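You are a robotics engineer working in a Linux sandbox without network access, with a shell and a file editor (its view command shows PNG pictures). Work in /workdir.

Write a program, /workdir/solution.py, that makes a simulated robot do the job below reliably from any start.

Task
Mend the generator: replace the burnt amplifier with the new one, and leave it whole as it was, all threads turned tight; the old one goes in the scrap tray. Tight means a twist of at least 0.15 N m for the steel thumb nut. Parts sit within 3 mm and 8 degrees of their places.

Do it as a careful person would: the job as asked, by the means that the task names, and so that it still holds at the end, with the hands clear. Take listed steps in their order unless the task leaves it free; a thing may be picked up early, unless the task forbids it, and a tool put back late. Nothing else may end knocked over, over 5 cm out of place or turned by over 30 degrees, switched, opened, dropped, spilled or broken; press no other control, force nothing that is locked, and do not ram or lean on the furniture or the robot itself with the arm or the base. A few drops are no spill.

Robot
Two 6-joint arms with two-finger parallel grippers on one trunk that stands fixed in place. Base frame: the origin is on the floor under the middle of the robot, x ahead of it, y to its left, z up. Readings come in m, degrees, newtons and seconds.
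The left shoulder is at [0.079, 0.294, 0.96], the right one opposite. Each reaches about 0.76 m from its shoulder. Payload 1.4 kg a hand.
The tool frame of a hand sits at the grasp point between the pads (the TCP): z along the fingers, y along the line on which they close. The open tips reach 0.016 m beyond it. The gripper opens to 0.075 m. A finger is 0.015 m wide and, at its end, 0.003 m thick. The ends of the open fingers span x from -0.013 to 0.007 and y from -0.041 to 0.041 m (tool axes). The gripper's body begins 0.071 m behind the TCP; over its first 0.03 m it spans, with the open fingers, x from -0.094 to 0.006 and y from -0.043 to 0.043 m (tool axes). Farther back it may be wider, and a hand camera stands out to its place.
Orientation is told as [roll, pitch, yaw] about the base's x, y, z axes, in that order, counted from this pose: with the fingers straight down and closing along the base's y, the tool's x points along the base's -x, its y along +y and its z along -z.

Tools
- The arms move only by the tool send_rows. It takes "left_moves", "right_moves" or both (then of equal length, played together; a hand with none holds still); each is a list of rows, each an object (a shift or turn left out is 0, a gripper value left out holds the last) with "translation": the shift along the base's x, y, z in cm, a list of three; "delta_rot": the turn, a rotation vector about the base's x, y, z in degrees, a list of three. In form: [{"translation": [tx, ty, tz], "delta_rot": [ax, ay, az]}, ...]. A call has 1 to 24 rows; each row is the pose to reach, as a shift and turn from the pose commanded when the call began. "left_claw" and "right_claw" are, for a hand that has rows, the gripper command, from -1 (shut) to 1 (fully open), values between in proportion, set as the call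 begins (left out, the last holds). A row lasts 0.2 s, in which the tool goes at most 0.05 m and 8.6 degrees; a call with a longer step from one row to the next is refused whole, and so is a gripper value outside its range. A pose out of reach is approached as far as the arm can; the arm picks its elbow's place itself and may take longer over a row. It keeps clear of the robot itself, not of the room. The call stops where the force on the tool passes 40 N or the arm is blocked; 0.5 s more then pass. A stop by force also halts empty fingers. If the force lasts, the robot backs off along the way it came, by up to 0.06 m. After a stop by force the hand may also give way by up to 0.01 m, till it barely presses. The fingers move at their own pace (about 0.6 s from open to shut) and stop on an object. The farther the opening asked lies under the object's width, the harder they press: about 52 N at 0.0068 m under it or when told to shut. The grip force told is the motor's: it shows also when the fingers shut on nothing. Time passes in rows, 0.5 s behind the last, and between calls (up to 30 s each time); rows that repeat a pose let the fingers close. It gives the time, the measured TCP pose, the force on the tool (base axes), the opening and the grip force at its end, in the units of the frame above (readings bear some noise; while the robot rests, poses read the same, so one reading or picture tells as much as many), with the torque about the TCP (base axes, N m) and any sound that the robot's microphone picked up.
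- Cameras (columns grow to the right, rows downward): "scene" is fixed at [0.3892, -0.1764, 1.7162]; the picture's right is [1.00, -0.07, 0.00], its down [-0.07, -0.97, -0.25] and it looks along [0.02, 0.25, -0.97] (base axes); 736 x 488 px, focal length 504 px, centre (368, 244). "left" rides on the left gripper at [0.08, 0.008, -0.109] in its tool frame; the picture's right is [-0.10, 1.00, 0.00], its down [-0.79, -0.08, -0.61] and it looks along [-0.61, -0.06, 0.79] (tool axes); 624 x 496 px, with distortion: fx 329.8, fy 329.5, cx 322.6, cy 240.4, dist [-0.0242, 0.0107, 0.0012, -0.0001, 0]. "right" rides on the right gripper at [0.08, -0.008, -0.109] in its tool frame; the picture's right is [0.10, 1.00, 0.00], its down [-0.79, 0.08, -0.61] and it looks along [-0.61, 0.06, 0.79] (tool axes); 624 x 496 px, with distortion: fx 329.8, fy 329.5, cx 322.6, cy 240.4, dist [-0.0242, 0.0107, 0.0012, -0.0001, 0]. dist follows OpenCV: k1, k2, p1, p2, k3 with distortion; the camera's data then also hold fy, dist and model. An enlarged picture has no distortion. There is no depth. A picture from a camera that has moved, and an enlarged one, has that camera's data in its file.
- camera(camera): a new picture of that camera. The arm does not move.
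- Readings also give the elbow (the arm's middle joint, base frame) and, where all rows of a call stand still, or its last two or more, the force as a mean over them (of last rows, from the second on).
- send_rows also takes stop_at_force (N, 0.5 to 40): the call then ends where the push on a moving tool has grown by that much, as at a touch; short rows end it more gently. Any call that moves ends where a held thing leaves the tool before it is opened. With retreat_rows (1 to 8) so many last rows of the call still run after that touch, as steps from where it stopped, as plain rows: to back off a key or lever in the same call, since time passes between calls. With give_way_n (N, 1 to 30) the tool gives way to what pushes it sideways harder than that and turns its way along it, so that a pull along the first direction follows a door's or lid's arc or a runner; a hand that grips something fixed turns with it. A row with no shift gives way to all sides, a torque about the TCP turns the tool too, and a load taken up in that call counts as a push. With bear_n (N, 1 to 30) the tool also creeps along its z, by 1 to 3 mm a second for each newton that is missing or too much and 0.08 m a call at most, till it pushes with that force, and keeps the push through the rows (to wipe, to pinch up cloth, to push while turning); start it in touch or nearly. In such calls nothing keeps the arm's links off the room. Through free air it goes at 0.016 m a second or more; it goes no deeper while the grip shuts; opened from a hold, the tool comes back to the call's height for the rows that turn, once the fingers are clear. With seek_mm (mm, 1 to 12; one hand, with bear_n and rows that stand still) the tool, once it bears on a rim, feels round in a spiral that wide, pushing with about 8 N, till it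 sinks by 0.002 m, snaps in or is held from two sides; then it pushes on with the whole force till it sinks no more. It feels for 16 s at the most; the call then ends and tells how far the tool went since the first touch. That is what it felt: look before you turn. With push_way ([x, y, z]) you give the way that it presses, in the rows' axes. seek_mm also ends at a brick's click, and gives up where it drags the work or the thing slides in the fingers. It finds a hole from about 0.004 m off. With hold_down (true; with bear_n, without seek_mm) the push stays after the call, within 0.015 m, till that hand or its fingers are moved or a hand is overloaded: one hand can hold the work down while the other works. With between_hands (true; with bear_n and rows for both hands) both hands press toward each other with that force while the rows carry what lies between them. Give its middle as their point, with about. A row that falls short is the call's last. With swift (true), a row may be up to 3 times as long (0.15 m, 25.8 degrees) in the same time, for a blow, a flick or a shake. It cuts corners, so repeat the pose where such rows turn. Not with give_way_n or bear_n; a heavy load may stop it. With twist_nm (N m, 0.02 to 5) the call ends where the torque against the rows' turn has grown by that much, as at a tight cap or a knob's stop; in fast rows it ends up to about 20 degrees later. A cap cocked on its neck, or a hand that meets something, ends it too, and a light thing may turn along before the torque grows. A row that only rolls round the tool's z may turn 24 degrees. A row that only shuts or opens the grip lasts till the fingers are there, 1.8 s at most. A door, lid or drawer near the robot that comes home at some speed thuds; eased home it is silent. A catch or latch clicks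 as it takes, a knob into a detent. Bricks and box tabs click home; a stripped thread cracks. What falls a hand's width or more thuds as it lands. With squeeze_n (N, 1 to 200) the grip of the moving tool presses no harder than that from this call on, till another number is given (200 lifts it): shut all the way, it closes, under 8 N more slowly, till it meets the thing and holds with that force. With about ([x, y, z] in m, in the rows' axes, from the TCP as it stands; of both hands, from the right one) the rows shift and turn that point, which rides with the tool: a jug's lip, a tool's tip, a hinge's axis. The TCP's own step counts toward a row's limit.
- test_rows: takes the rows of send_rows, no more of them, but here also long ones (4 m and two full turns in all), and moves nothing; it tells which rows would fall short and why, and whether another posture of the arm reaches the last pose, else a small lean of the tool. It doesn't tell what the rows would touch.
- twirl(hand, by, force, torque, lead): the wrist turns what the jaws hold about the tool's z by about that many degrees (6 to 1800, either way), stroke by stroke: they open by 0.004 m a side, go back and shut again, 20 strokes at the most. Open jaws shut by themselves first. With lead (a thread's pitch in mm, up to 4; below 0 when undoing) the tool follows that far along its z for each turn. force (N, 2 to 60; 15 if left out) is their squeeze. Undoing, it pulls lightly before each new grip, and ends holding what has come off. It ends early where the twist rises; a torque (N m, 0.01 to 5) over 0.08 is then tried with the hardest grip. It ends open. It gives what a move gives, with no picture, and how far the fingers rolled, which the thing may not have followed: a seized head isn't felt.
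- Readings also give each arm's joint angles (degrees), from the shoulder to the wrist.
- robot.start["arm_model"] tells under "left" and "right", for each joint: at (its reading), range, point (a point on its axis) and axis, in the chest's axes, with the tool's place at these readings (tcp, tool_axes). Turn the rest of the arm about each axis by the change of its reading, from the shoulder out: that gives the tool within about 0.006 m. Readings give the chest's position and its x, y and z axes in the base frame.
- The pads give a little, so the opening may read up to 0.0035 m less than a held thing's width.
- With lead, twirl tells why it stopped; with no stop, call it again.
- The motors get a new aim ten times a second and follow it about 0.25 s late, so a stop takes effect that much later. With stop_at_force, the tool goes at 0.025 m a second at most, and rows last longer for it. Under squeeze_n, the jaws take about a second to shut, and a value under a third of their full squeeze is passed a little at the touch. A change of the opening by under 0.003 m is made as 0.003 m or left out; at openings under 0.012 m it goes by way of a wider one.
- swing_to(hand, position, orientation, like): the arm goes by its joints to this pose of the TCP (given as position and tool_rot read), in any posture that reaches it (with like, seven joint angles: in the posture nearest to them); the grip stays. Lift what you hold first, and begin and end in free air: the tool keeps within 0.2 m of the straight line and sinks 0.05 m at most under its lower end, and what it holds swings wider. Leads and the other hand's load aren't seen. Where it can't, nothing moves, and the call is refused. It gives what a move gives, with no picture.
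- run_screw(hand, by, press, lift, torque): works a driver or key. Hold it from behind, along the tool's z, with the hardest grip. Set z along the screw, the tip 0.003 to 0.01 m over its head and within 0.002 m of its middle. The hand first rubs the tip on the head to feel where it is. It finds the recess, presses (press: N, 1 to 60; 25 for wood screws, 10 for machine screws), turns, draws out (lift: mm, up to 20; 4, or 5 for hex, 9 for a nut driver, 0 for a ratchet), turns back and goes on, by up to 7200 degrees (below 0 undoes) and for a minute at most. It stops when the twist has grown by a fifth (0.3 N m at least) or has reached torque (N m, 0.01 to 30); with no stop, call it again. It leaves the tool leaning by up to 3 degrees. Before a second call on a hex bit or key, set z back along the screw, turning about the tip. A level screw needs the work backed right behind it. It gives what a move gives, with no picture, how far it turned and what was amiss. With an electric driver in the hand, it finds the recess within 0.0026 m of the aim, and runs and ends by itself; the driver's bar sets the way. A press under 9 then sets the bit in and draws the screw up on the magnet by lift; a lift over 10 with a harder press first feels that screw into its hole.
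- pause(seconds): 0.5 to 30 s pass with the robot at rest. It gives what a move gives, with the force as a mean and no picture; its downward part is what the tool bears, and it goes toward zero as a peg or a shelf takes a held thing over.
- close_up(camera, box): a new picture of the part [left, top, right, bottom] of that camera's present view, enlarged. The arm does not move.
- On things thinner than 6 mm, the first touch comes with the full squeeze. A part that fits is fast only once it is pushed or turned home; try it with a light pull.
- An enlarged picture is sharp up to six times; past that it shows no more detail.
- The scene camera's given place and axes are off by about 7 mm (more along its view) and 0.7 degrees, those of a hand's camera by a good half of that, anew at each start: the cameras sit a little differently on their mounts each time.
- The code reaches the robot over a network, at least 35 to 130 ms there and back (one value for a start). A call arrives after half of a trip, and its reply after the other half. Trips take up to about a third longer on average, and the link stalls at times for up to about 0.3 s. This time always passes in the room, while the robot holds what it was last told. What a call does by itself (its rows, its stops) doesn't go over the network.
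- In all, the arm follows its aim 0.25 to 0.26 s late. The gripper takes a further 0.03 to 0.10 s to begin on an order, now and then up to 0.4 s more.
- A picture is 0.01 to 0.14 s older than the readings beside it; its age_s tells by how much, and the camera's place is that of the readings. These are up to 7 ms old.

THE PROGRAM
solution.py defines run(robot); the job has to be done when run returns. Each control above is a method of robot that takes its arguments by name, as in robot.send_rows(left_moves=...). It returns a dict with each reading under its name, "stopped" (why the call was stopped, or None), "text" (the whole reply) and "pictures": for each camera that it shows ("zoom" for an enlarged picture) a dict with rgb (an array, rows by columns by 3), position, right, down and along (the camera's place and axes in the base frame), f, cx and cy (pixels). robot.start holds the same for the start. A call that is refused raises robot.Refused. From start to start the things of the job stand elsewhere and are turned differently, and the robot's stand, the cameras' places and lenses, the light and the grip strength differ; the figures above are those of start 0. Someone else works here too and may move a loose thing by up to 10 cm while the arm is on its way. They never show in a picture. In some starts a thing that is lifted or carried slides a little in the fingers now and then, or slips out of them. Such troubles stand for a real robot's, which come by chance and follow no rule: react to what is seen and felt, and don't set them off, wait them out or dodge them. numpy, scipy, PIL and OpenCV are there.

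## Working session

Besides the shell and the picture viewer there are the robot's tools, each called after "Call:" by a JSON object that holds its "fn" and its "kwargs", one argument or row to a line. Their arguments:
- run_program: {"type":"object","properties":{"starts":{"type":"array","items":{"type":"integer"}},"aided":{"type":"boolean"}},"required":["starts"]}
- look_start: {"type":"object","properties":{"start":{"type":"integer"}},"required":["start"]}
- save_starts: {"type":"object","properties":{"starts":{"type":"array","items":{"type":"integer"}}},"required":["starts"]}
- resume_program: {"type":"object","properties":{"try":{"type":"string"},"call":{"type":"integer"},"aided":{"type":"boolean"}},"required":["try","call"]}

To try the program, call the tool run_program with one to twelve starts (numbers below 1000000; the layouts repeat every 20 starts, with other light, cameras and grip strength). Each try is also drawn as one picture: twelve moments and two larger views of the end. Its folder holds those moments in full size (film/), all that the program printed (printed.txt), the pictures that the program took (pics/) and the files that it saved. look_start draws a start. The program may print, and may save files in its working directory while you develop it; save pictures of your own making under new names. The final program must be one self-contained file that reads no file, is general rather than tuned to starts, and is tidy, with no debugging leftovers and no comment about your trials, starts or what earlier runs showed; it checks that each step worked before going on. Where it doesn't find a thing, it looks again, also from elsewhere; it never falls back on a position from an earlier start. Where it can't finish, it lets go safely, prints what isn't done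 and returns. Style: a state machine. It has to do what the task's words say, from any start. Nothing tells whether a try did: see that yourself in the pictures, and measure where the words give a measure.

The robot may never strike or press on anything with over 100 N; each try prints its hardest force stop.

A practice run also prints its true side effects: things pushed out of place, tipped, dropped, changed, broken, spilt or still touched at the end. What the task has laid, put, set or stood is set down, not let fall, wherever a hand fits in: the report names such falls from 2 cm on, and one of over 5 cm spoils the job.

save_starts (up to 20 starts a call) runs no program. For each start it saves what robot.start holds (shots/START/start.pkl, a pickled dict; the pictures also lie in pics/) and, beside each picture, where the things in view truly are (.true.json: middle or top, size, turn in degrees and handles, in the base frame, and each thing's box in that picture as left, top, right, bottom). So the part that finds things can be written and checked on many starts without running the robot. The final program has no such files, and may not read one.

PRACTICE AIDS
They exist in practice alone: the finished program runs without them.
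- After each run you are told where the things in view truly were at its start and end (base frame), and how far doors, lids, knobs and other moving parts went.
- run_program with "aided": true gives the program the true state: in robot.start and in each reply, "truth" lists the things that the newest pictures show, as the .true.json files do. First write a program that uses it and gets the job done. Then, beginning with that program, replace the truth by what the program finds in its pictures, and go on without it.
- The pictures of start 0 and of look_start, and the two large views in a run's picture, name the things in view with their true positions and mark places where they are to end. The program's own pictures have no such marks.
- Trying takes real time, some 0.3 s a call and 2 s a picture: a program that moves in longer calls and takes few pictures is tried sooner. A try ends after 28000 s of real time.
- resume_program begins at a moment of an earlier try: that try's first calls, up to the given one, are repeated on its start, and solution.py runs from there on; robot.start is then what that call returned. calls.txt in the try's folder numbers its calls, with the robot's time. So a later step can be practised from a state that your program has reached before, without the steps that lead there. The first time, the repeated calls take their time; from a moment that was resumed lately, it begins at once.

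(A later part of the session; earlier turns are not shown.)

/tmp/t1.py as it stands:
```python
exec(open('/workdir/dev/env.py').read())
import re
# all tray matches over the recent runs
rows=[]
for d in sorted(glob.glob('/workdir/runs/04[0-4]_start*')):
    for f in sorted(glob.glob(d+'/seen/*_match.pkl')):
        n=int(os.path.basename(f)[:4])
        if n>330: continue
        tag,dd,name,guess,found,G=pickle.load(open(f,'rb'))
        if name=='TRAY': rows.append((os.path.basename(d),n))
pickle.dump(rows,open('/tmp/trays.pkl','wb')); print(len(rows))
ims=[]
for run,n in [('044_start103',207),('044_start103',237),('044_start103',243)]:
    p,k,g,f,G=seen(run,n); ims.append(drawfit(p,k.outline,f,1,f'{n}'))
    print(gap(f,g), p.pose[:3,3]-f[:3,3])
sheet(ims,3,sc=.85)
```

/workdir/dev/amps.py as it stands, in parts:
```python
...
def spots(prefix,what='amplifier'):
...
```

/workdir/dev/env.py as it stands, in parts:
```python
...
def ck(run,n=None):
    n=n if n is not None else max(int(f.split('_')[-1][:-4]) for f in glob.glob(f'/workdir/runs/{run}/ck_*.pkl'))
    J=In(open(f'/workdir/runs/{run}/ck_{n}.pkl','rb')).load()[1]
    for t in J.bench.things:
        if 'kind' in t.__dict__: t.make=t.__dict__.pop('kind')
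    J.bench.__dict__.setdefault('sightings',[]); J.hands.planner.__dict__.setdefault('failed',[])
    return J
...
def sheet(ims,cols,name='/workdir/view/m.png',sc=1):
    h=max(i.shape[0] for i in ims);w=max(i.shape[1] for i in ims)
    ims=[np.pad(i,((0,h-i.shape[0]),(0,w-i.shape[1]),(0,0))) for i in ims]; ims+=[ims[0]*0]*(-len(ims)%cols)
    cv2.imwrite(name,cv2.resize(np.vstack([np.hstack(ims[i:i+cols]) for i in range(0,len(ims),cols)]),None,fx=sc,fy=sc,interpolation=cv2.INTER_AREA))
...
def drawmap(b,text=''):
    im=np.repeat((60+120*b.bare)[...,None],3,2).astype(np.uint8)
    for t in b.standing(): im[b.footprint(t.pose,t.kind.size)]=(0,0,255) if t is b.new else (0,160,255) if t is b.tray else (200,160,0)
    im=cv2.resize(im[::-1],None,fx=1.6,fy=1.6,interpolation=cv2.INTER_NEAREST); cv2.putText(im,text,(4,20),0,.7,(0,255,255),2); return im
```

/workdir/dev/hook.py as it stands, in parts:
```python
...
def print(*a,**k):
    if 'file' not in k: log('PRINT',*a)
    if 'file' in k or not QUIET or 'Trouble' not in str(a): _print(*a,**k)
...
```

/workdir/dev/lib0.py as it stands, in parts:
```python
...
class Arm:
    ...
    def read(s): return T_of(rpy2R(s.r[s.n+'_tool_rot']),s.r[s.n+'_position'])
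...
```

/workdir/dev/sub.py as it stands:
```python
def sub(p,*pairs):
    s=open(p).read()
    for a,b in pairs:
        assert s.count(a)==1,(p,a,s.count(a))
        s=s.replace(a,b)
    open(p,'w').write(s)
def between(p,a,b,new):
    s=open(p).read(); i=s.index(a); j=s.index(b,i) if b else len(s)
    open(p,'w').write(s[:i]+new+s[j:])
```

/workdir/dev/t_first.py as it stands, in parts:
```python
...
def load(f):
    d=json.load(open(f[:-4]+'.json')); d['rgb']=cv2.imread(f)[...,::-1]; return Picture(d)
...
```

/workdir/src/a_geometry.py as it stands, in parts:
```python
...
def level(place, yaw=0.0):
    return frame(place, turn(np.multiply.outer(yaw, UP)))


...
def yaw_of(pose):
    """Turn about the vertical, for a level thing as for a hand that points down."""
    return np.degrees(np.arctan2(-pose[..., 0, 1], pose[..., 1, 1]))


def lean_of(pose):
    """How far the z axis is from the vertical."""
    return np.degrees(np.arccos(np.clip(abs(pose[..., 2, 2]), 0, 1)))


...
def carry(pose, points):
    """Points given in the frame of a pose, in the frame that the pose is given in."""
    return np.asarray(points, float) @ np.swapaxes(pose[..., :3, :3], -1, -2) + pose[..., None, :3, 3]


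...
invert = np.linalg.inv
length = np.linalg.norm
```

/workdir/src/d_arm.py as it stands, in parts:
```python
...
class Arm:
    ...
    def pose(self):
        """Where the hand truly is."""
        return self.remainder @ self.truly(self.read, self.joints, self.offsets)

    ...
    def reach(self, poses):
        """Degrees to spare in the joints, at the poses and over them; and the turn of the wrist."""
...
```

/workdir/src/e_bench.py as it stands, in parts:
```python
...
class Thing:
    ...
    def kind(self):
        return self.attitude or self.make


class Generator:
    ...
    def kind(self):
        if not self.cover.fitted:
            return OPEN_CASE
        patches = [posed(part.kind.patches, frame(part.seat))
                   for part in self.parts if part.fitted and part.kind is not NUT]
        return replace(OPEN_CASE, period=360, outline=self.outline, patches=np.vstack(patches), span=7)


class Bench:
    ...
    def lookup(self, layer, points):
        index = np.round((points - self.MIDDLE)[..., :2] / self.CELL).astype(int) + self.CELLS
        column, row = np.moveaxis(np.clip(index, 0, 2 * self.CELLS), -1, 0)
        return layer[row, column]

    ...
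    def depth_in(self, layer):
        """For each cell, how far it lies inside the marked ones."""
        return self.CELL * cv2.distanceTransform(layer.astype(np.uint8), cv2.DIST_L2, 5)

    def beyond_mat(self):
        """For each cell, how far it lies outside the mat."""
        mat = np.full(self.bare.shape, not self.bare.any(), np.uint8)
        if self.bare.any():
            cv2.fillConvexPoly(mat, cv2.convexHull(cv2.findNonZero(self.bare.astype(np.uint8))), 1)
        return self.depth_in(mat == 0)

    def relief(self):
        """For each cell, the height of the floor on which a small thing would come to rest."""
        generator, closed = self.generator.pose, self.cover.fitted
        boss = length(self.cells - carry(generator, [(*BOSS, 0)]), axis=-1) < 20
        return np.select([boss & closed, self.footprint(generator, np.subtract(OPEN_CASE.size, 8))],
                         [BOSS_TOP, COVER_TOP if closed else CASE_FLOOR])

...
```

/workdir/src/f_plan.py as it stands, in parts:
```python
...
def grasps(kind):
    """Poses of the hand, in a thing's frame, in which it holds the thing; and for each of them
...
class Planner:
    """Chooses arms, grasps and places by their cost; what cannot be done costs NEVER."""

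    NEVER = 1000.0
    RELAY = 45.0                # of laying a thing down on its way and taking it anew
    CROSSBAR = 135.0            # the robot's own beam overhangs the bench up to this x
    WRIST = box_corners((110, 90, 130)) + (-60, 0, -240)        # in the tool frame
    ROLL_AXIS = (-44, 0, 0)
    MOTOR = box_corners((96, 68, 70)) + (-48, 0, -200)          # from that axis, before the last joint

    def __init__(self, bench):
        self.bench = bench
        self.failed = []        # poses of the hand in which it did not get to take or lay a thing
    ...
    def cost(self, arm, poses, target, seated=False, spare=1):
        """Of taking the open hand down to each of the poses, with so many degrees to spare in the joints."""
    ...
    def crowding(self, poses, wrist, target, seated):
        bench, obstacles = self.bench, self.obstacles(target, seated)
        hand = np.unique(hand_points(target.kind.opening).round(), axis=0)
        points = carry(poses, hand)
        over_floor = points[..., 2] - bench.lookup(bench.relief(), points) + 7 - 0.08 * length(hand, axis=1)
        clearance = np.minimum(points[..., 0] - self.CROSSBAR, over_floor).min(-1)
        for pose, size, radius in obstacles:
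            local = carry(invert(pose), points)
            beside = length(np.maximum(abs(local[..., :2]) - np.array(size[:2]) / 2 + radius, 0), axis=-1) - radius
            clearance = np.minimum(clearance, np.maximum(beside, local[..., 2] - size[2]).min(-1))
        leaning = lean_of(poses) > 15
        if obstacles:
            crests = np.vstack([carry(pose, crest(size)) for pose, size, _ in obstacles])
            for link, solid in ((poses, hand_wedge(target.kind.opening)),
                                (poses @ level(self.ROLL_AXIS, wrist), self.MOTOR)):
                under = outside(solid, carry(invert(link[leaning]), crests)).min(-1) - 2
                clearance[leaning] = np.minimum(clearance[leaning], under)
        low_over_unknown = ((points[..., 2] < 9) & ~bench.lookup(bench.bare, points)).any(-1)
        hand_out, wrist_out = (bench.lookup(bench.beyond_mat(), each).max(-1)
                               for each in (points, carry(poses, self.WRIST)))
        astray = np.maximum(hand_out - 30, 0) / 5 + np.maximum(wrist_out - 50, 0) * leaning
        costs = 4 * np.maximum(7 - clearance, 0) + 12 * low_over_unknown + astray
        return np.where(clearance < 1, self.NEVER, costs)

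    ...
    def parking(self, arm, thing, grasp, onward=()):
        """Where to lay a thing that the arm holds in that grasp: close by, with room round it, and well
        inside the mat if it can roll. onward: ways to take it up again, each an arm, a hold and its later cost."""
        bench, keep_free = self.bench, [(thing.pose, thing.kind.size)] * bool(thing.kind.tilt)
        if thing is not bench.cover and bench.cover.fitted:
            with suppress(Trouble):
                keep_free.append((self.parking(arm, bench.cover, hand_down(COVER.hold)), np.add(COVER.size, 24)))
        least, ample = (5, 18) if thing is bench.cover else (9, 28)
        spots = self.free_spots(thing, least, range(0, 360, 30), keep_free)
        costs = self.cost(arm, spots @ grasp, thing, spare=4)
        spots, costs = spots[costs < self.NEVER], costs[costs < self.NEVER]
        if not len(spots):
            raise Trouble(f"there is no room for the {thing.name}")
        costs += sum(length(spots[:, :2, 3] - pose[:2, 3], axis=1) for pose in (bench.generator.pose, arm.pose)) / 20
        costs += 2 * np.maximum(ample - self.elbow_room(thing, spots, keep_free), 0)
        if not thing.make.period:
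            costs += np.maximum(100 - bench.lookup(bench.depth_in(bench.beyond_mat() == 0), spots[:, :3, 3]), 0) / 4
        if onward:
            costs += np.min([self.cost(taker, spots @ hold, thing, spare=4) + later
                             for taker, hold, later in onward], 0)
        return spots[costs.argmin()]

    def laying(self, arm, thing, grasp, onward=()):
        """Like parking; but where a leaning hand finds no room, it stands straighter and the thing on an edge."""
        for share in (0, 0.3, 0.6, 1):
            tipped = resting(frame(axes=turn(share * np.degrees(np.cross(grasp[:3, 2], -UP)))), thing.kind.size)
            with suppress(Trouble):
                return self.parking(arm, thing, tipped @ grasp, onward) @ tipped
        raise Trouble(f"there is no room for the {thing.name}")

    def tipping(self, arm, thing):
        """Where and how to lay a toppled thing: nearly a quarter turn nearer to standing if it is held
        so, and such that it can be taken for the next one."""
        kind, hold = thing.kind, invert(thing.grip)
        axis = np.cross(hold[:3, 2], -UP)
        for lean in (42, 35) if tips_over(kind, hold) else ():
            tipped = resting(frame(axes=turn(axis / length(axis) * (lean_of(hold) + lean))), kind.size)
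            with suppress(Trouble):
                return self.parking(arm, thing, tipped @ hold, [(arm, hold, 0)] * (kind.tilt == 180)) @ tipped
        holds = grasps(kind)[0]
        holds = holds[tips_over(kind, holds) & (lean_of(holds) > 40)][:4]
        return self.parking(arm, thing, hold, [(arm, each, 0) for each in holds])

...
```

```bash
cd /workdir; cut -c1-200 runs/059_start161/log.txt | head -90
```

```text
#251     0s ===== SCRAP_AMPLIFIER
#252   559s free burnt amplifier fallen True fitted False G[66 38  0]y0l0
#252   559s rescue burnt amplifier
#252   559s  seek burnt amplifier
#256   561s   recognise: 180 c=0.86 m=0.86 s=1.00 G[44.  24.2 21.9] l42
#256   561s   SPOT burnt amplifier 160 True 180 [44.  24.2 21.9] l42 TRUTH [([35, 13, 30], 190, 137)]
#256   561s  take burnt amplifier
#256   561s   taking: left yaw-175 lean42
#256   561s   taking: left yaw-175 lean42
#258   575s   measure: burnt amplifier True m=0.65 s=1.00 G[  44.6   23.7   19.7   56.6   15.5 -157.1] d[ 0.  -0.7 -2.2]
#261   583s   shut_on: hand[37.4 20.5 45.3] y15 l2 F[-3.1  1.1 -0.6] Mz0.00 op25.2
#263   588s  lay L G[-213  140    0]y180l0
#265   590s   regard: True m=0.94 s=0.75 grip[-7.9 -0.2 22.8] tilt[40.2  0.2] moved[ 0.  -0.3  3.4 -2.  -1.7  0.7]
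#268   597s  seek burnt amplifier
#271   601s   recognise: 180 c=0.95 m=0.97 s=1.00 G[-206.   144.6    0.1] l1
#271   601s   SPOT burnt amplifier 160 True 180 [-206.   144.6    0.4] l1 TRUTH [([-208, 134, 10], 180, 180)]
#271   601s  taking: left yaw-90 lean0
#271   601s  take burnt amplifier .
#271   601s   taking: left yaw-82 lean37
#271   601s   taking: left yaw-82 lean37
#273   616s   measure: burnt amplifier True m=0.89 s=1.00 G[-206.   145.3    0.8    0.6   -0.7  179.1] d[0.5 0.5 0.4]
#275   622s   shut_on: hand[-201.6  136.1   27.6] y98 l37 F[-0.4  0.8  1.5] Mz0.01 op35.4
#275   622s  tipping: tip77 hand G[-134  138   28]y120l42
#275   622s  lay L G[-122  117   13]y-150l77
#276   627s   !! the left forearm leant on something, up to 11 N | stopped in row 20 (left hand): the arm was blocked; the commanded pose is now the measured one
#276   627s  LAYFAIL hand[-132.2  140.9   63.8] y119 l41 F[0.  0.7 0.4] Mz0.02 op35.0 [0. 0. 0. 0. 0. 0.]  about the tool's z of: [170.0, -70.0]|the left forearm leant on something, up to 11 N|chest p
#276   627s PRINT Trouble in 'lay the burnt amplifier in the scrap tray': the left arm stopped: stopped in row 20 (left hand): the arm was blocked; the commanded pose is now the measured one.
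#276   627s ===== SCRAP_AMPLIFIER
#278   633s lay L G[-111  129    0]y90l0
#280   635s  regard: False m=0.45 s=0.86 grip[ 7.8  0.  27.2] tilt[-32.9   0. ] moved[ 3.9 -3.  -1.4 -6.3  1.1 -1. ]
#283   642s free burnt amplifier fallen True fitted False G[-112  129    0]y90l0
#283   642s rescue burnt amplifier
#283   642s  seek burnt amplifier
#286   646s   recognise: 180 c=0.95 m=0.95 s=1.00 G[-111.7  126.8   -0.6] l1
#286   646s   SPOT burnt amplifier 160 True 180 [-111.7  126.8    0.4] l1 TRUTH [([-114, 117, 10], 88, 180)]
#286   646s  taking: left yaw-90 lean0
#286   646s  take burnt amplifier .
#286   646s   taking: left yaw-90 lean42
#286   646s   taking: left yaw-90 lean42
#288   659s   measure: burnt amplifier True m=0.86 s=1.00 G[-112.2  127.8    0.8    0.3   -0.3   88.6] d[0.4 1.  0.4]
#292   670s   shut_on: hand[-122.4  129.1   23.5] y-1 l42 F[0.7 0.  0. ] Mz0.04 op38.8
#292   670s  tipping: tip84 hand G[-235  148   24]y120l42
#292   670s  lay L G[-224  129   13]y-150l84
#295   677s   regard: True m=0.72 s=0.90 grip[ 7.8 -0.  24.1] tilt[-38.3  -0.1] moved[ 0.1  0.1 -1.4  0.  -0.1 -0.1]
#296   681s   !! the left forearm leant on something, up to 10 N
#298   684s  seek burnt amplifier
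#301   687s   recognise: 90 c=0.94 m=0.95 s=1.00 G[-229.8  151.6    1.4] l5
#301   687s   SPOT burnt amplifier 160 True 90 [-229.8  151.6    1.4] l5 TRUTH [([-229, 138, 13], 210, 95)]
#301   687s  taking: left yaw180 lean7
#301   687s  take burnt amplifier .
#301   687s   taking: left yaw180 lean35
#301   687s   taking: left yaw180 lean35
#303   701s   measure: burnt amplifier True m=0.83 s=1.00 G[-230.3  152.5    0.9    2.3    5.   -59.4] d[ 0.2  0.9 -0.5]
#305   707s   shut_on: hand[-224.1  142.7   23.9] y121 l40 F[-0.6 -0.1  0.3] Mz0.02 op38.8
#305   707s  tipping: tip77 hand G[-274  117   25]y30l42
#305   707s  lay L G[-292  106   10]y-150l77
#308   714s   regard: True m=0.86 s=0.83 grip[ 5.5 -0.3 25.1] tilt[-32.7   0.8] moved[ 0.2 -0.3 -0.5 -0.8 -0.   0.6]
#311   720s  seek burnt amplifier
#314   724s   recognise: 0 c=0.88 m=0.88 s=1.00 G[-273.8  120.3   -0.1] l0
#314   724s   SPOT burnt amplifier 160 True 0 [-273.8  120.3    0.1] l0 TRUTH [([-275, 109, 10], 121, 0)]
#314   724s RESCUED burnt amplifier
#314   724s inspect L scrap tray
#317   735s  measure: scrap tray True m=1.00 s=1.00 G[167.8  71.6  -0.3  -0.   -0.2  74.7] d[ 9.2 -8.1 -0.3]
#319   735s measure: burnt amplifier False m=0.12 s=1.00 G[211.   93.1   6.1   0.1   0.2  78.2] d[ 4.8 -4.1  2.1]
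#320   735s measure: burnt amplifier False m=0.15 s=1.00 G[204.3  39.8   0.7   0.1  -0.1  74.8] d[  8.  -11.   -3.3]
#321   735s measure: burnt amplifier False m=0.07 s=1.00 G[162.7 111.7   2.7   0.3  -0.3  74.6] d[ 8.3  5.4 -1.3]
#322   735s measure: burnt amplifier False m=0.16 s=1.00 G[148.  116.7   8.4  -0.1  -0.   34.9] d[6.6 5.  4.4]
#323   735s measure: burnt amplifier False m=0.09 s=1.00 G[199.3  97.6   7.6   0.1  -0.   -7.8] d[ 7.1 -5.7  3.6]
#323   735s take burnt amplifier .
#323   735s  taking: left yaw-0 lean7
#323   735s  inspect L burnt amplifier
#326   744s   measure: burnt amplifier True m=0.88 s=1.00 G[-274.3  119.8    0.8   -0.    -0.1  120.4] d[-0.1  2.4  0.8]
#326   744s  taking: left yaw-0 lean7
#328   750s  measure: burnt amplifier True m=0.86 s=1.00 G[-274.5  119.7    1.4    0.3   -0.   120.3] d[-0.2  0.1  0.6]
#330   754s  measure: burnt amplifier True m=0.84 s=1.00 G[-273.7  119.5    0.5    0.4   -0.1  120.1] d[ 0.4 -0.7 -0.9]
#331   755s  shut_on: hand[-273.   117.8   28.7] y120 l7 F[0.1 1.1 0. ] Mz-0.03 op22.8
#331   755s lay L G[168  72   8]y15l11
#334   763s  regard: True m=0.88 s=0.89 grip[ 1.6  0.1 28.1] tilt[-6.6 -0.5] moved[ 0.   0.1  0.   0.3 -0.6 -0. ]
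#337   770s inspect L scrap tray
#340   772s  measure: scrap tray True m=1.00 s=1.00 G[169.9  72.    0.8  -0.1  -0.3  74.7] d[0.3 1.4 0.8]
#342   772s measure: burnt amplifier True m=0.85 s=1.00 G[162.5  71.7   5.   -0.1   0.1  14.7] d[ 1.6 -2.4  1. ]
#342   772s ===== FIT_AMPLIFIER
```

View /workdir/runs/059_start161/film.png

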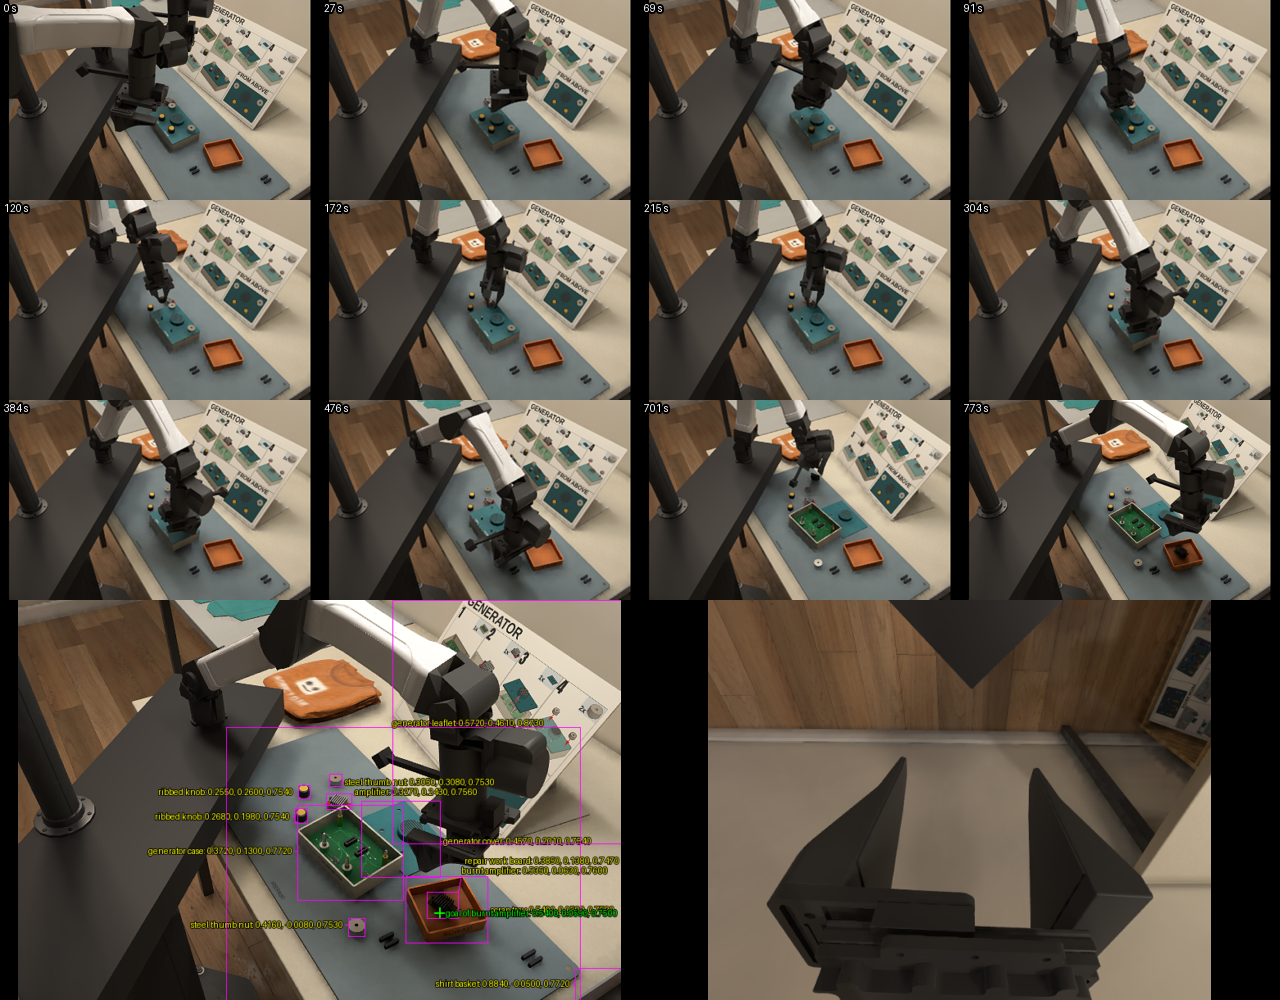

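```bash
cd /workdir && cat runs/057_start161/printed.txt | tail -5; ls runs/059_start161 runs/059_start161/film; grep -h "leant" runs/05[5-7]*/log.txt | wc -l; grep "leant" runs/04[5-9]*/log.txt runs/05[0-7]*/log.txt | cut -c1-150
```

```text
halted in SCRAP_AMPLIFIER
runs/059_start161:
calls.txt
ck_251.pkl
ck_276.pkl
ck_342.pkl
film
film.png
log.txt
pics
printed.txt
seen
solution.py

runs/059_start161/film:
00_0s.png
01_27s.png
02_69s.png
03_91s.png
04_120s.png
05_172s.png
06_215s.png
07_304s.png
08_384s.png
09_476s.png
10_701s.png
11_773s.png
3
runs/045_start105/log.txt:#255   572s !! left hand out of reach, approached as far as the arm can: row 11 (row 11: the arm would meet the other arm; s
runs/057_start161/log.txt:#266   595s   !! the left forearm leant on something, up to 7 N
runs/057_start163/log.txt:#753  1648s   !! the left forearm leant on something, up to 10 N | stopped in row 19 (left hand): the arm was blocked; the c
runs/057_start164/log.txt:#82    172s   !! the left forearm leant on something, up to 7 N
```

```bash
cd /workdir && grep -B3 -A1 "leant" runs/057_start163/log.txt runs/057_start164/log.txt | cut -c1-190; python3 - <<'EOF'
import json,glob
for f in sorted(glob.glob('shots/*/*scene*.true.json')+glob.glob('shots/*/pics/*scene*.true.json'))[:20]:
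    d=json.load(open(f)); d=d if isinstance(d,list) else d.get('things',d)
    import numpy as np
    L=[t for t in d if 'leaflet' in t['name']]; B=[t for t in d if 'work board' in t['name']]
    if L and B:
        l,b=L[0],B[0]; a=np.radians(-45); R=np.array([[np.cos(a),np.sin(a)],[-np.sin(a),np.cos(a)]])
        print(f.split('/')[1],(R@(np.array(l['centre'])-b['centre'])[:2]*1000).round(),l['yaw'],l['size'],b['size'])
EOF
cat > dev/t2.py <<'EOF'
exec(open('/workdir/dev/env.py').read())
J=ck('059_start161',276); b,p=J.bench,J.hands.planner
arm=b.arms[0]; T=arm.pose; Gi=invert(b.generator.pose)
w=arm.reach(T[None])[1]
for name,P in (('wrist',carry(T,p.WRIST)),('motor',carry(T@level(p.ROLL_AXIS,w[0]),p.MOTOR))):
    print(name,w); print(np.c_[carry(Gi,P),b.lookup(b.beyond_mat(),P)])
print(carry(Gi,[[530,404,127]]))
EOF
python3 dev/t2.py
```

```text
runs/057_start163/log.txt-#752  1639s   shut_on: hand[-130.1   27.    20.6] y115 l43 F[-0.9 -0.1  0.6] Mz0.01 op20.8
runs/057_start163/log.txt-#752  1639s  tipping: tip77 hand G[-50 108  23]y120l35
runs/057_start163/log.txt-#752  1639s  lay L G[-41  93   7]y-60l77
runs/057_start163/log.txt:#753  1648s   !! the left forearm leant on something, up to 10 N | stopped in row 19 (left hand): the arm was blocked; the commanded pose is now the measured one
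runs/057_start163/log.txt-#753  1648s PRINT Trouble in 'push the knobs on': the left arm stopped: stopped in row 19 (left hand): the arm was blocked; the commanded pose is now the measured o
--
runs/057_start164/log.txt-#78    157s  tipping: tip77 hand G[-37 107  22]y120l35
runs/057_start164/log.txt-#78    157s  lay L G[-29  93   7]y-60l77
runs/057_start164/log.txt-#81    168s   regard: True m=0.99 s=0.87 grip[ 5.4 -0.3 21.1] tilt[-37.8  -0. ] moved[ 0.2 -0.2  0.   0.7 -0.2  0. ]
runs/057_start164/log.txt:#82    172s   !! the left forearm leant on something, up to 7 N
runs/057_start164/log.txt-#84    174s  seek pitch knob
0 [ 16. 298.] -52.0 [0.42, 0.193, 0.265] [0.68, 0.32, 0.014]
1 [-86. 291.] -40.0 [0.42, 0.193, 0.265] [0.68, 0.32, 0.014]
10 [ 57. 305.] -45.0 [0.42, 0.193, 0.265] [0.68, 0.32, 0.014]
11 [  6. 310.] -49.0 [0.42, 0.193, 0.265] [0.68, 0.32, 0.014]
12 [-30. 310.] -51.0 [0.42, 0.193, 0.265] [0.68, 0.32, 0.014]
14 [ 18. 318.] -56.0 [0.42, 0.193, 0.265] [0.68, 0.32, 0.014]
15 [ 52. 275.] -46.0 [0.42, 0.193, 0.265] [0.68, 0.32, 0.014]
16 [-36. 286.] -44.0 [0.42, 0.193, 0.265] [0.68, 0.32, 0.014]
17 [-73. 310.] -50.0 [0.42, 0.193, 0.265] [0.68, 0.32, 0.014]
18 [ 28. 311.] -48.0 [0.42, 0.193, 0.265] [0.68, 0.32, 0.014]
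19 [-15. 305.] -54.0 [0.42, 0.193, 0.265] [0.68, 0.32, 0.014]
2 [-98. 292.] -43.0 [0.42, 0.193, 0.265] [0.68, 0.32, 0.014]
3 [  7. 294.] -40.0 [0.42, 0.193, 0.265] [0.68, 0.32, 0.014]
4 [ 35. 280.] -45.0 [0.42, 0.193, 0.265] [0.68, 0.32, 0.014]
5 [-37. 317.] -41.0 [0.42, 0.193, 0.265] [0.68, 0.32, 0.014]
6 [-100.  274.] -44.0 [0.42, 0.193, 0.265] [0.68, 0.32, 0.014]
7 [  9. 319.] -48.0 [0.42, 0.193, 0.265] [0.68, 0.32, 0.014]
8 [-41. 290.] -47.0 [0.42, 0.193, 0.265] [0.68, 0.32, 0.014]
9 [ -2. 309.] -44.0 [0.42, 0.193, 0.265] [0.68, 0.32, 0.014]
wrist [43.7]
[[-213.   376.4  168.   196. ]
 [-173.8  303.9  240.8  123.2]
 [-252.5  260.2  239.7   78.4]
 [-291.7  332.7  166.9  154.3]
 [-170.2  301.7   70.6  120.8]
 [-131.   229.3  143.4   48. ]
 [-209.6  185.6  142.3    5.6]
 [-248.9  258.1   69.5   76. ]]
motor [43.7]
[[-150.8  359.2  155.2  179.2]
 [-184.   281.3  200.3  100.8]
 [-243.7  288.3  168.6  109.6]
 [-210.5  366.3  123.5  184.8]
 [-127.7  319.   102.7  140. ]
 [-160.9  241.1  147.9   61.6]
 [-220.7  248.1  116.2   70.4]
 [-187.5  326.1   71.   143.2]]
[[-88.  301.2 127. ]]
```

```bash
cd /workdir && python3 - <<'EOF'
exec(open('dev/sub.py').read())
sub('src/f_plan.py',
('''        hand_out, wrist_out = (bench.lookup(bench.beyond_mat(), each).max(-1)
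                               for each in (points, carry(poses, self.WRIST)))
        astray = np.maximum(hand_out - 30, 0) / 5 + np.maximum(wrist_out - 50, 0) * leaning
''','''        beyond, wrist_box = bench.beyond_mat(), carry(poses, self.WRIST)
        wrist_out = (bench.lookup(beyond, wrist_box) - 0.4 * wrist_box[..., 2]).max(-1)
        astray = np.maximum(bench.lookup(beyond, points).max(-1) - 30, 0) / 5 + 2 * np.maximum(wrist_out - 15, 0) * leaning
'''),
("        spots, costs = spots[costs < self.NEVER], costs[costs < self.NEVER]\n","        spots, costs = spots[costs < self.AWKWARD], costs[costs < self.AWKWARD]\n"),
("    RELAY = 45.0 ","    AWKWARD = 90.0              # too much where there is a choice of places\n    RELAY = 45.0 "),
("for lean in (42, 35) if","for lean in (42, 35, 28, 21) if"),
("        return self.parking(arm, thing, hold, [(arm, each, 0) for each in holds])","        return self.laying(arm, thing, hold, [(arm, each, 0) for each in holds])"))
EOF
cat > dev/t2.py <<'EOF'
exec(open('/workdir/dev/env.py').read())
for run,n in (('059_start161',276),('057_start163',753),('057_start167',551),('057_start161',266)):
    J=ck(run,n); b,p=J.bench,J.hands.planner
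    arm=[a for a in b.arms if a.held][0]; t=arm.held
    def d(T): T=invert(b.generator.pose)@T; return f'{T[:3,3].round()} y{yaw_of(T):.0f} l{lean_of(T):.0f}'
    print(run,t.name,t.kind.tilt,'now',d(arm.pose),'cost here',p.cost(arm,arm.pose[None],t))
    t0=time.process_time()
    try:
        P=p.tipping(arm,t) if t.kind.tilt else p.laying(arm,t,invert(t.grip)); H=P@invert(t.grip); W=carry(H,p.WRIST)
        print('   thing',d(P),'hand',d(H),'out',(b.lookup(b.beyond_mat(),W)-.4*W[:,2]).max(),time.process_time()-t0)
    except Trouble as e: print(e)
EOF
python3 dev/t2.py; grep -h "tipping:" runs/057_*/log.txt | wc -l
```

```text
059_start161 burnt amplifier 180 now [-132.  141.   64.] y119 l41 cost here [285.6]
   thing [-258.  140.   13.] y90 l77 hand [-234.  140.   28.] y-0 l42 out -7.408486722606021 0.57010982
057_start163 volume knob 90 now [-47. 111.  80.] y120 l34 cost here [35.9]
   thing [-120.   -9.    7.] y-90 l77 hand [-120.    8.   23.] y90 l35 out -18.69536475040865 4.460237959
057_start167 cover 0.0 now [-142.   62.   51.] y-0 l34 cost here [1000.]
there is no room for the cover
057_start161 burnt amplifier 0 now [-222.   46.   38.] y-31 l45 cost here [1000.]
   thing [-167.  140.    4.] y-180 l12 hand [-161.  140.   30.] y-1 l33 out -19.73720761736634 0.938302449
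47
```

```bash
cd /workdir && cat > dev/t2.py <<'EOF'
exec(open('/workdir/dev/env.py').read())
J=ck('057_start163',753); b,p=J.bench,J.hands.planner
arm=b.arms[0]; T=arm.pose; Gi=invert(b.generator.pose)
w=arm.reach(T[None])[1]; print(arm.joints,T[:3,3],b.generator.pose[:3,3])
for name,P in (('wrist',carry(T,p.WRIST)),):
    print(name,w); print(np.c_[P,carry(Gi,P),b.lookup(b.beyond_mat(),P)])
EOF
python3 dev/t2.py; ls runs/057_start163/film; grep -n "^75[0-4]" runs/057_start163/calls.txt | cut -c1-200; ls runs/057_start163/pics | sed -n '/^07[45]/p' | head
```

```text
[-14.9  59.4  63.3  72.2  60.1  55.2] [480.1 298.3  80.3] [434.6 187.    0. ]
wrist [55.2]
[[ 584.   506.9  216.3 -122.1  331.3  216.3   46.4]
 [ 559.1  418.9  277.4  -77.2  251.6  277.4    0. ]
 [ 472.4  443.1  276.8 -155.3  207.   276.8    0. ]
 [ 497.3  531.1  215.7 -200.3  286.7  215.7    0. ]
 [ 565.4  437.2  108.2  -85.8  269.   108.2    0. ]
 [ 540.4  349.2  169.3  -40.8  189.3  169.3    0. ]
 [ 453.7  373.4  168.7 -119.   144.7  168.7    0. ]
 [ 478.7  461.4  107.6 -163.9  224.4  107.6    0. ]]
00_0s.png
01_48s.png
02_102s.png
03_158s.png
04_262s.png
05_411s.png
06_661s.png
07_884s.png
08_1094s.png
09_1280s.png
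10_1581s.png
11_1851s.png
750:750 1633.7 s close_up
751:751 1637.5 s send_rows
752:752 1638.6 s send_rows
753:753 1647.8 s send_rows
754:754 1655.9 s send_rows
074_left.json
074_left.png
```

```bash
cd /workdir && cat > dev/t2.py <<'EOF'
exec(open('/workdir/dev/env.py').read())
ims=[]
for r in ('057_start163','057_start164','057_start160','056_start146','056_start147','056_start148','056_start149','056_start150'):
    J=ck(r); ims.append(drawmap(J.bench,r[-3:]))
sheet(ims,4,sc=.7)
a=cv2.imread('/workdir/view/m.png'); f=cv2.imread('/workdir/runs/057_start163/film/11_1851s.png'); f=cv2.resize(f,(620,int(620*f.shape[0]/f.shape[1])))
sheet([a,f],1)
EOF
python3 dev/t2.py
```

```text
(no output)
```

View /workdir/view/m.png

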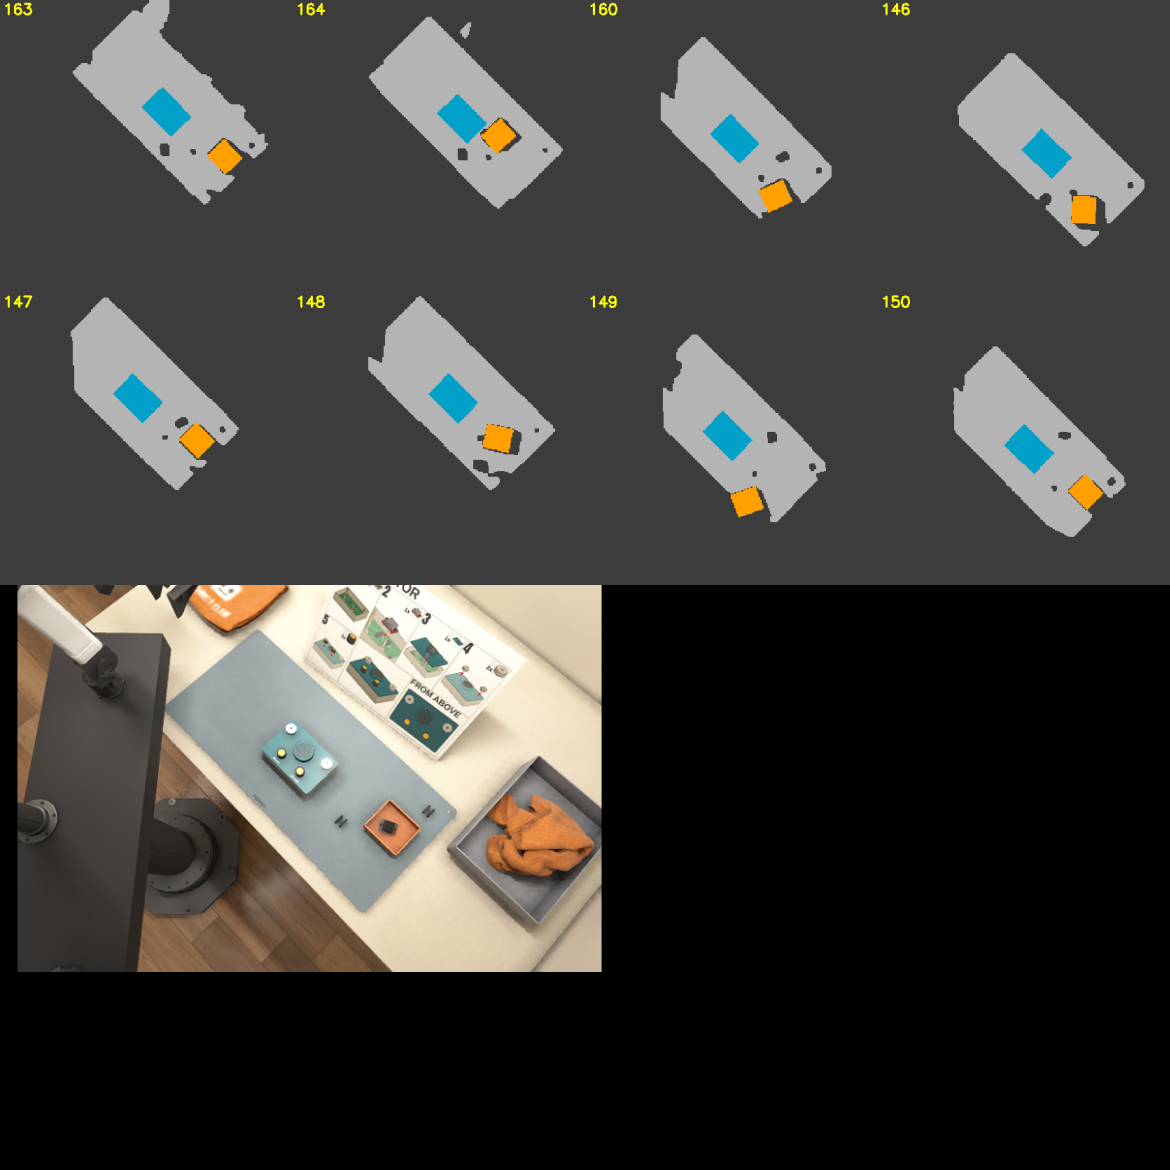

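```bash
cd /workdir && python3 - <<'EOF'
exec(open('dev/sub.py').read())
between('src/e_bench.py','    def beyond_mat(self):','    def relief(self):','''    def beyond_mat(self, rim=0):
        """For each cell, how far it lies outside the mat, or outside what is left of it without such a rim."""
        core = self.depth_in(self.bare) > rim
        mat = np.full(core.shape, not core.any(), np.uint8)
        if core.any():
            cv2.fillConvexPoly(mat, cv2.convexHull(cv2.findNonZero(core.astype(np.uint8))), 1)
        return self.depth_in(mat == 0)

''')
between('src/f_plan.py','        beyond, wrist_box =','        costs = 4 * np.maximum(7','''        wrist_box = carry(poses, self.WRIST)
        wrist_out = (bench.lookup(bench.beyond_mat(40), wrist_box) - 0.4 * wrist_box[..., 2]).max(-1)
        hand_out = bench.lookup(bench.beyond_mat(), points).max(-1)
        astray = np.maximum(hand_out - 30, 0) / 5 + 2 * np.maximum(wrist_out - 55, 0) * leaning
''')
EOF
sed -n '/def beyond_mat/,/def relief/p' src/e_bench.py; sed -n '/def crowding/,/def setting/p' src/f_plan.py
cat > dev/t2.py <<'EOF'
exec(open('/workdir/dev/env.py').read())
for run,n in (('059_start161',276),('057_start163',753),('057_start161',266)):
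    J=ck(run,n); b,p=J.bench,J.hands.planner
    arm=[a for a in b.arms if a.held][0]; t=arm.held
    def d(T): T=invert(b.generator.pose)@T; return f'{T[:3,3].round()} y{yaw_of(T):.0f} l{lean_of(T):.0f}'
    print(run,t.name,t.kind.tilt,'now',d(arm.pose),'cost here',p.cost(arm,arm.pose[None],t))
    t0=time.process_time()
    try:
        P=p.tipping(arm,t) if t.kind.tilt else p.laying(arm,t,invert(t.grip)); H=P@invert(t.grip); W=carry(H,p.WRIST)
        print('   thing',d(P),'hand',d(H),'out',(b.lookup(b.beyond_mat(40),W)-.4*W[:,2]).max(),time.process_time()-t0)
    except Trouble as e: print(e)
EOF
python3 dev/t2.py;  OMP_NUM_THREADS=1 timeout 560 python3 dev/t1.py src > view/new.txt 2>&1; diff view/old.txt view/new.txt
```

```text
    def beyond_mat(self, rim=0):
        """For each cell, how far it lies outside the mat, or outside what is left of it without such a rim."""
        core = self.depth_in(self.bare) > rim
        mat = np.full(core.shape, not core.any(), np.uint8)
        if core.any():
            cv2.fillConvexPoly(mat, cv2.convexHull(cv2.findNonZero(core.astype(np.uint8))), 1)
        return self.depth_in(mat == 0)

    def relief(self):
    def crowding(self, poses, wrist, target, seated):
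        bench, obstacles = self.bench, self.obstacles(target, seated)
        hand = np.unique(hand_points(target.kind.opening).round(), axis=0)
        points = carry(poses, hand)
        over_floor = points[..., 2] - bench.lookup(bench.relief(), points) + 7 - 0.08 * length(hand, axis=1)
        clearance = np.minimum(points[..., 0] - self.CROSSBAR, over_floor).min(-1)
        for pose, size, radius in obstacles:
            local = carry(invert(pose), points)
            beside = length(np.maximum(abs(local[..., :2]) - np.array(size[:2]) / 2 + radius, 0), axis=-1) - radius
            clearance = np.minimum(clearance, np.maximum(beside, local[..., 2] - size[2]).min(-1))
        leaning = lean_of(poses) > 15
        if obstacles:
            crests = np.vstack([carry(pose, crest(size)) for pose, size, _ in obstacles])
            for link, solid in ((poses, hand_wedge(target.kind.opening)),
                                (poses @ level(self.ROLL_AXIS, wrist), self.MOTOR)):
                under = outside(solid, carry(invert(link[leaning]), crests)).min(-1) - 2
                clearance[leaning] = np.minimum(clearance[leaning], under)
        low_over_unknown = ((points[..., 2] < 9) & ~bench.lookup(bench.bare, points)).any(-1)
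        wrist_box = carry(poses, self.WRIST)
        wrist_out = (bench.lookup(bench.beyond_mat(40), wrist_box) - 0.4 * wrist_box[..., 2]).max(-1)
        hand_out = bench.lookup(bench.beyond_mat(), points).max(-1)
        astray = np.maximum(hand_out - 30, 0) / 5 + 2 * np.maximum(wrist_out - 55, 0) * leaning
        costs = 4 * np.maximum(7 - clearance, 0) + 12 * low_over_unknown + astray
        return np.where(clearance < 1, self.NEVER, costs)

    def setting(self, arm, thing, holds, goals, seated):
059_start161 burnt amplifier 180 now [-132.  141.   64.] y119 l41 cost here [284.]
   thing [-258.  140.   13.] y90 l77 hand [-234.  140.   28.] y-0 l42 out 31.79150879512469 0.62865403
057_start163 volume knob 90 now [-47. 111.  80.] y120 l34 cost here [35.9]
   thing [-120.   -9.    7.] y-90 l77 hand [-120.    8.   23.] y90 l35 out -18.69536475040865 5.341361988
057_start161 burnt amplifier 0 now [-222.   46.   38.] y-31 l45 cost here [1000.]
   thing [-167.  140.    4.] y-180 l12 hand [-161.  140.   30.] y-1 l33 out 18.650388513004753 1.0742484999999995
108c108
< 056_start148 236 FIT_AMPLIFIER right y2 l16 m1
---
> 056_start148 236 FIT_AMPLIFIER left y-7 l31 m1
178c178
< cpu 177.09070296
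---
> cpu 177.06304869
```

```bash
cd /workdir && python3 - <<'EOF'
exec(open('dev/sub.py').read())
between('src/f_plan.py','        wrist_box = carry(poses','        costs = 4 * np.maximum(7','''        astray = np.maximum(bench.lookup(bench.beyond_mat(), points).max(-1) - 30, 0) / 5
        astray[leaning] += 2 * self.overhang(poses[leaning])
''')
sub('src/f_plan.py',('''    def setting(self, arm''','''    def overhang(self, poses):
        """How far the wrist leans into the room behind the mat, where tall things stand."""
        corners = carry(poses, self.WRIST)
        beyond = self.bench.lookup(self.bench.beyond_mat(60), corners) - 0.4 * corners[..., 2] - 75
        behind = length(corners[..., :2], axis=-1) > length(poses[:, None, :2, 3], axis=-1) + 60
        return np.maximum(beyond * behind, 0).max(-1)

    def setting(self, arm'''))
EOF
sed -i 's/beyond_mat(40)/beyond_mat(60)/' dev/t2.py; python3 dev/t2.py;  OMP_NUM_THREADS=1 timeout 560 python3 dev/t1.py src > view/new.txt 2>&1; diff view/old.txt view/new.txt
```

```text
059_start161 burnt amplifier 180 now [-132.  141.   64.] y119 l41 cost here [284.]
   thing [-145.  -86.   13.] y60 l77 hand [-124.  -98.   28.] y-30 l42 out 125.13559536297598 0.68902567
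057_start163 volume knob 90 now [-47. 111.  80.] y120 l34 cost here [44.]
   thing [-120.   -9.    7.] y-90 l77 hand [-120.    8.   23.] y90 l35 out 17.10871521365361 5.579400859
057_start161 burnt amplifier 0 now [-222.   46.   38.] y-31 l45 cost here [1000.]
   thing [-167.  140.    4.] y-180 l12 hand [-161.  140.   30.] y-1 l33 out 37.862783227360225 1.1840666590000009
108c108
< 056_start148 236 FIT_AMPLIFIER right y2 l16 m1
---
> 056_start148 236 FIT_AMPLIFIER left y-7 l31 m1
178c178
< cpu 177.09070296
---
> cpu 169.519218133
```

```bash
cd /workdir && cat > dev/t3.py <<'EOF'
exec(open('/workdir/dev/env.py').read())
J=ck('057_start163',753); b,p=J.bench,J.hands.planner
arm=b.arms[0]; T=arm.pose; Gi=invert(b.generator.pose)
P=carry(T,p.WRIST); print(np.c_[carry(Gi,P),b.lookup(b.beyond_mat(60),P)])
ims=[drawmap(b)]; im=drawmap(b); m=cv2.resize((b.beyond_mat(60)==0)[::-1].astype(np.uint8),im.shape[:2],interpolation=0); im[m>0]//=2; ims.append(im)
J=ck('056_start148',236); b,p=J.bench,J.hands.planner; ims.append(drawmap(b))
k=b.new; print(k.pose[:3,3],yaw_of(k.pose))
holds,app=grasps(k.kind)
for arm in b.arms:
    c=p.cost(arm,k.pose@app,k); i=np.argsort(c.ravel())[:4]
    for j in i:
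        T=(k.pose@app).reshape(-1,4,4)[j]; print(arm.side,c.ravel()[j],yaw_of(T),lean_of(T),p.overhang(T[None]))
sheet(ims,3)
EOF
python3 dev/t3.py; grep -n "FIT_AMP" -A14 runs/056_start148/log.txt | head -30 | cut -c1-160
```

```text
[[-122.1  331.3  216.3  165.6]
 [ -77.2  251.6  277.4   89.6]
 [-155.3  207.   276.8   42.4]
 [-200.3  286.7  215.7  117.6]
 [ -85.8  269.   108.2  106.4]
 [ -40.8  189.3  169.3   28.8]
 [-119.   144.7  168.7    0. ]
 [-163.9  224.4  107.6   61.6]]
[539.6 -32.4   2.4] -10.229018233768532
left 34.34090348209621 -16.905246828133517 31.049693737589283 [0.]
left 34.88575600409085 -13.528117243164711 28.792916184989572 [0.]
left 37.54566095310014 -10.229018233768532 27.999999999999996 [0.]
left 41.74552437813266 -18.3676284872213 37.36176820572046 [0.]
right 35.66822439710053 -13.528117243164711 28.792916184989572 [0.]
right 38.092104124914755 -10.229018233768532 27.999999999999996 [0.]
right 41.00393375002828 -6.929919224372353 28.792916184989572 [0.]
right 42.83226329423248 -18.3676284872213 37.36176820572046 [0.]
85:#236   505s ===== FIT_AMPLIFIER
86-#236   505s fit_part new amplifier
87-#236   505s  insert new amplifier
88-#236   505s   take new amplifier .
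89-#236   505s    taking: right yaw2 lean16
90-#237   511s    inspect R new amplifier
91-#240   515s     measure: new amplifier True m=0.86 s=1.00 G[ 262.2 -102.3   -0.1   -0.2    0.8   35.2] d[-0.2  0.6 -0.1]
92-#240   515s    taking: right yaw-0 lean21
93-#242   520s    measure: new amplifier True m=0.98 s=1.00 G[261.9 -99.4  -2.8  -0.4  -0.2  34.9] d[ 1.8  2.2 -2.7]
94-#243   523s    ease: miss[1.9 1.6 4.8] sag[ 1.   0.8  1.9  0.1 -0.2  0. ] F[-6.  -3.9 -0.6]
95-#246   530s    measure: new amplifier True m=0.94 s=1.00 G[261.1 -98.9  -2.4  -0.2  -0.4  35. ] d[-0.2  1.   0.3]
96-#247   531s    shut_on: hand[ 257.4 -103.1   24.8] y35 l21 F[-0.1 -0.4  0.9] Mz-0.02 op23.0
97-#249   535s   lay R G[115 -89   0]y30l0
98-#251   537s    regard: True m=0.84 s=0.98 grip[ 3.7  0.1 27.7] tilt[-20.5  -0.2] moved[ 0.3  0.1 -0.7  0.2 -0.1  0.2]
99-#254   543s   take new amplifier .
```

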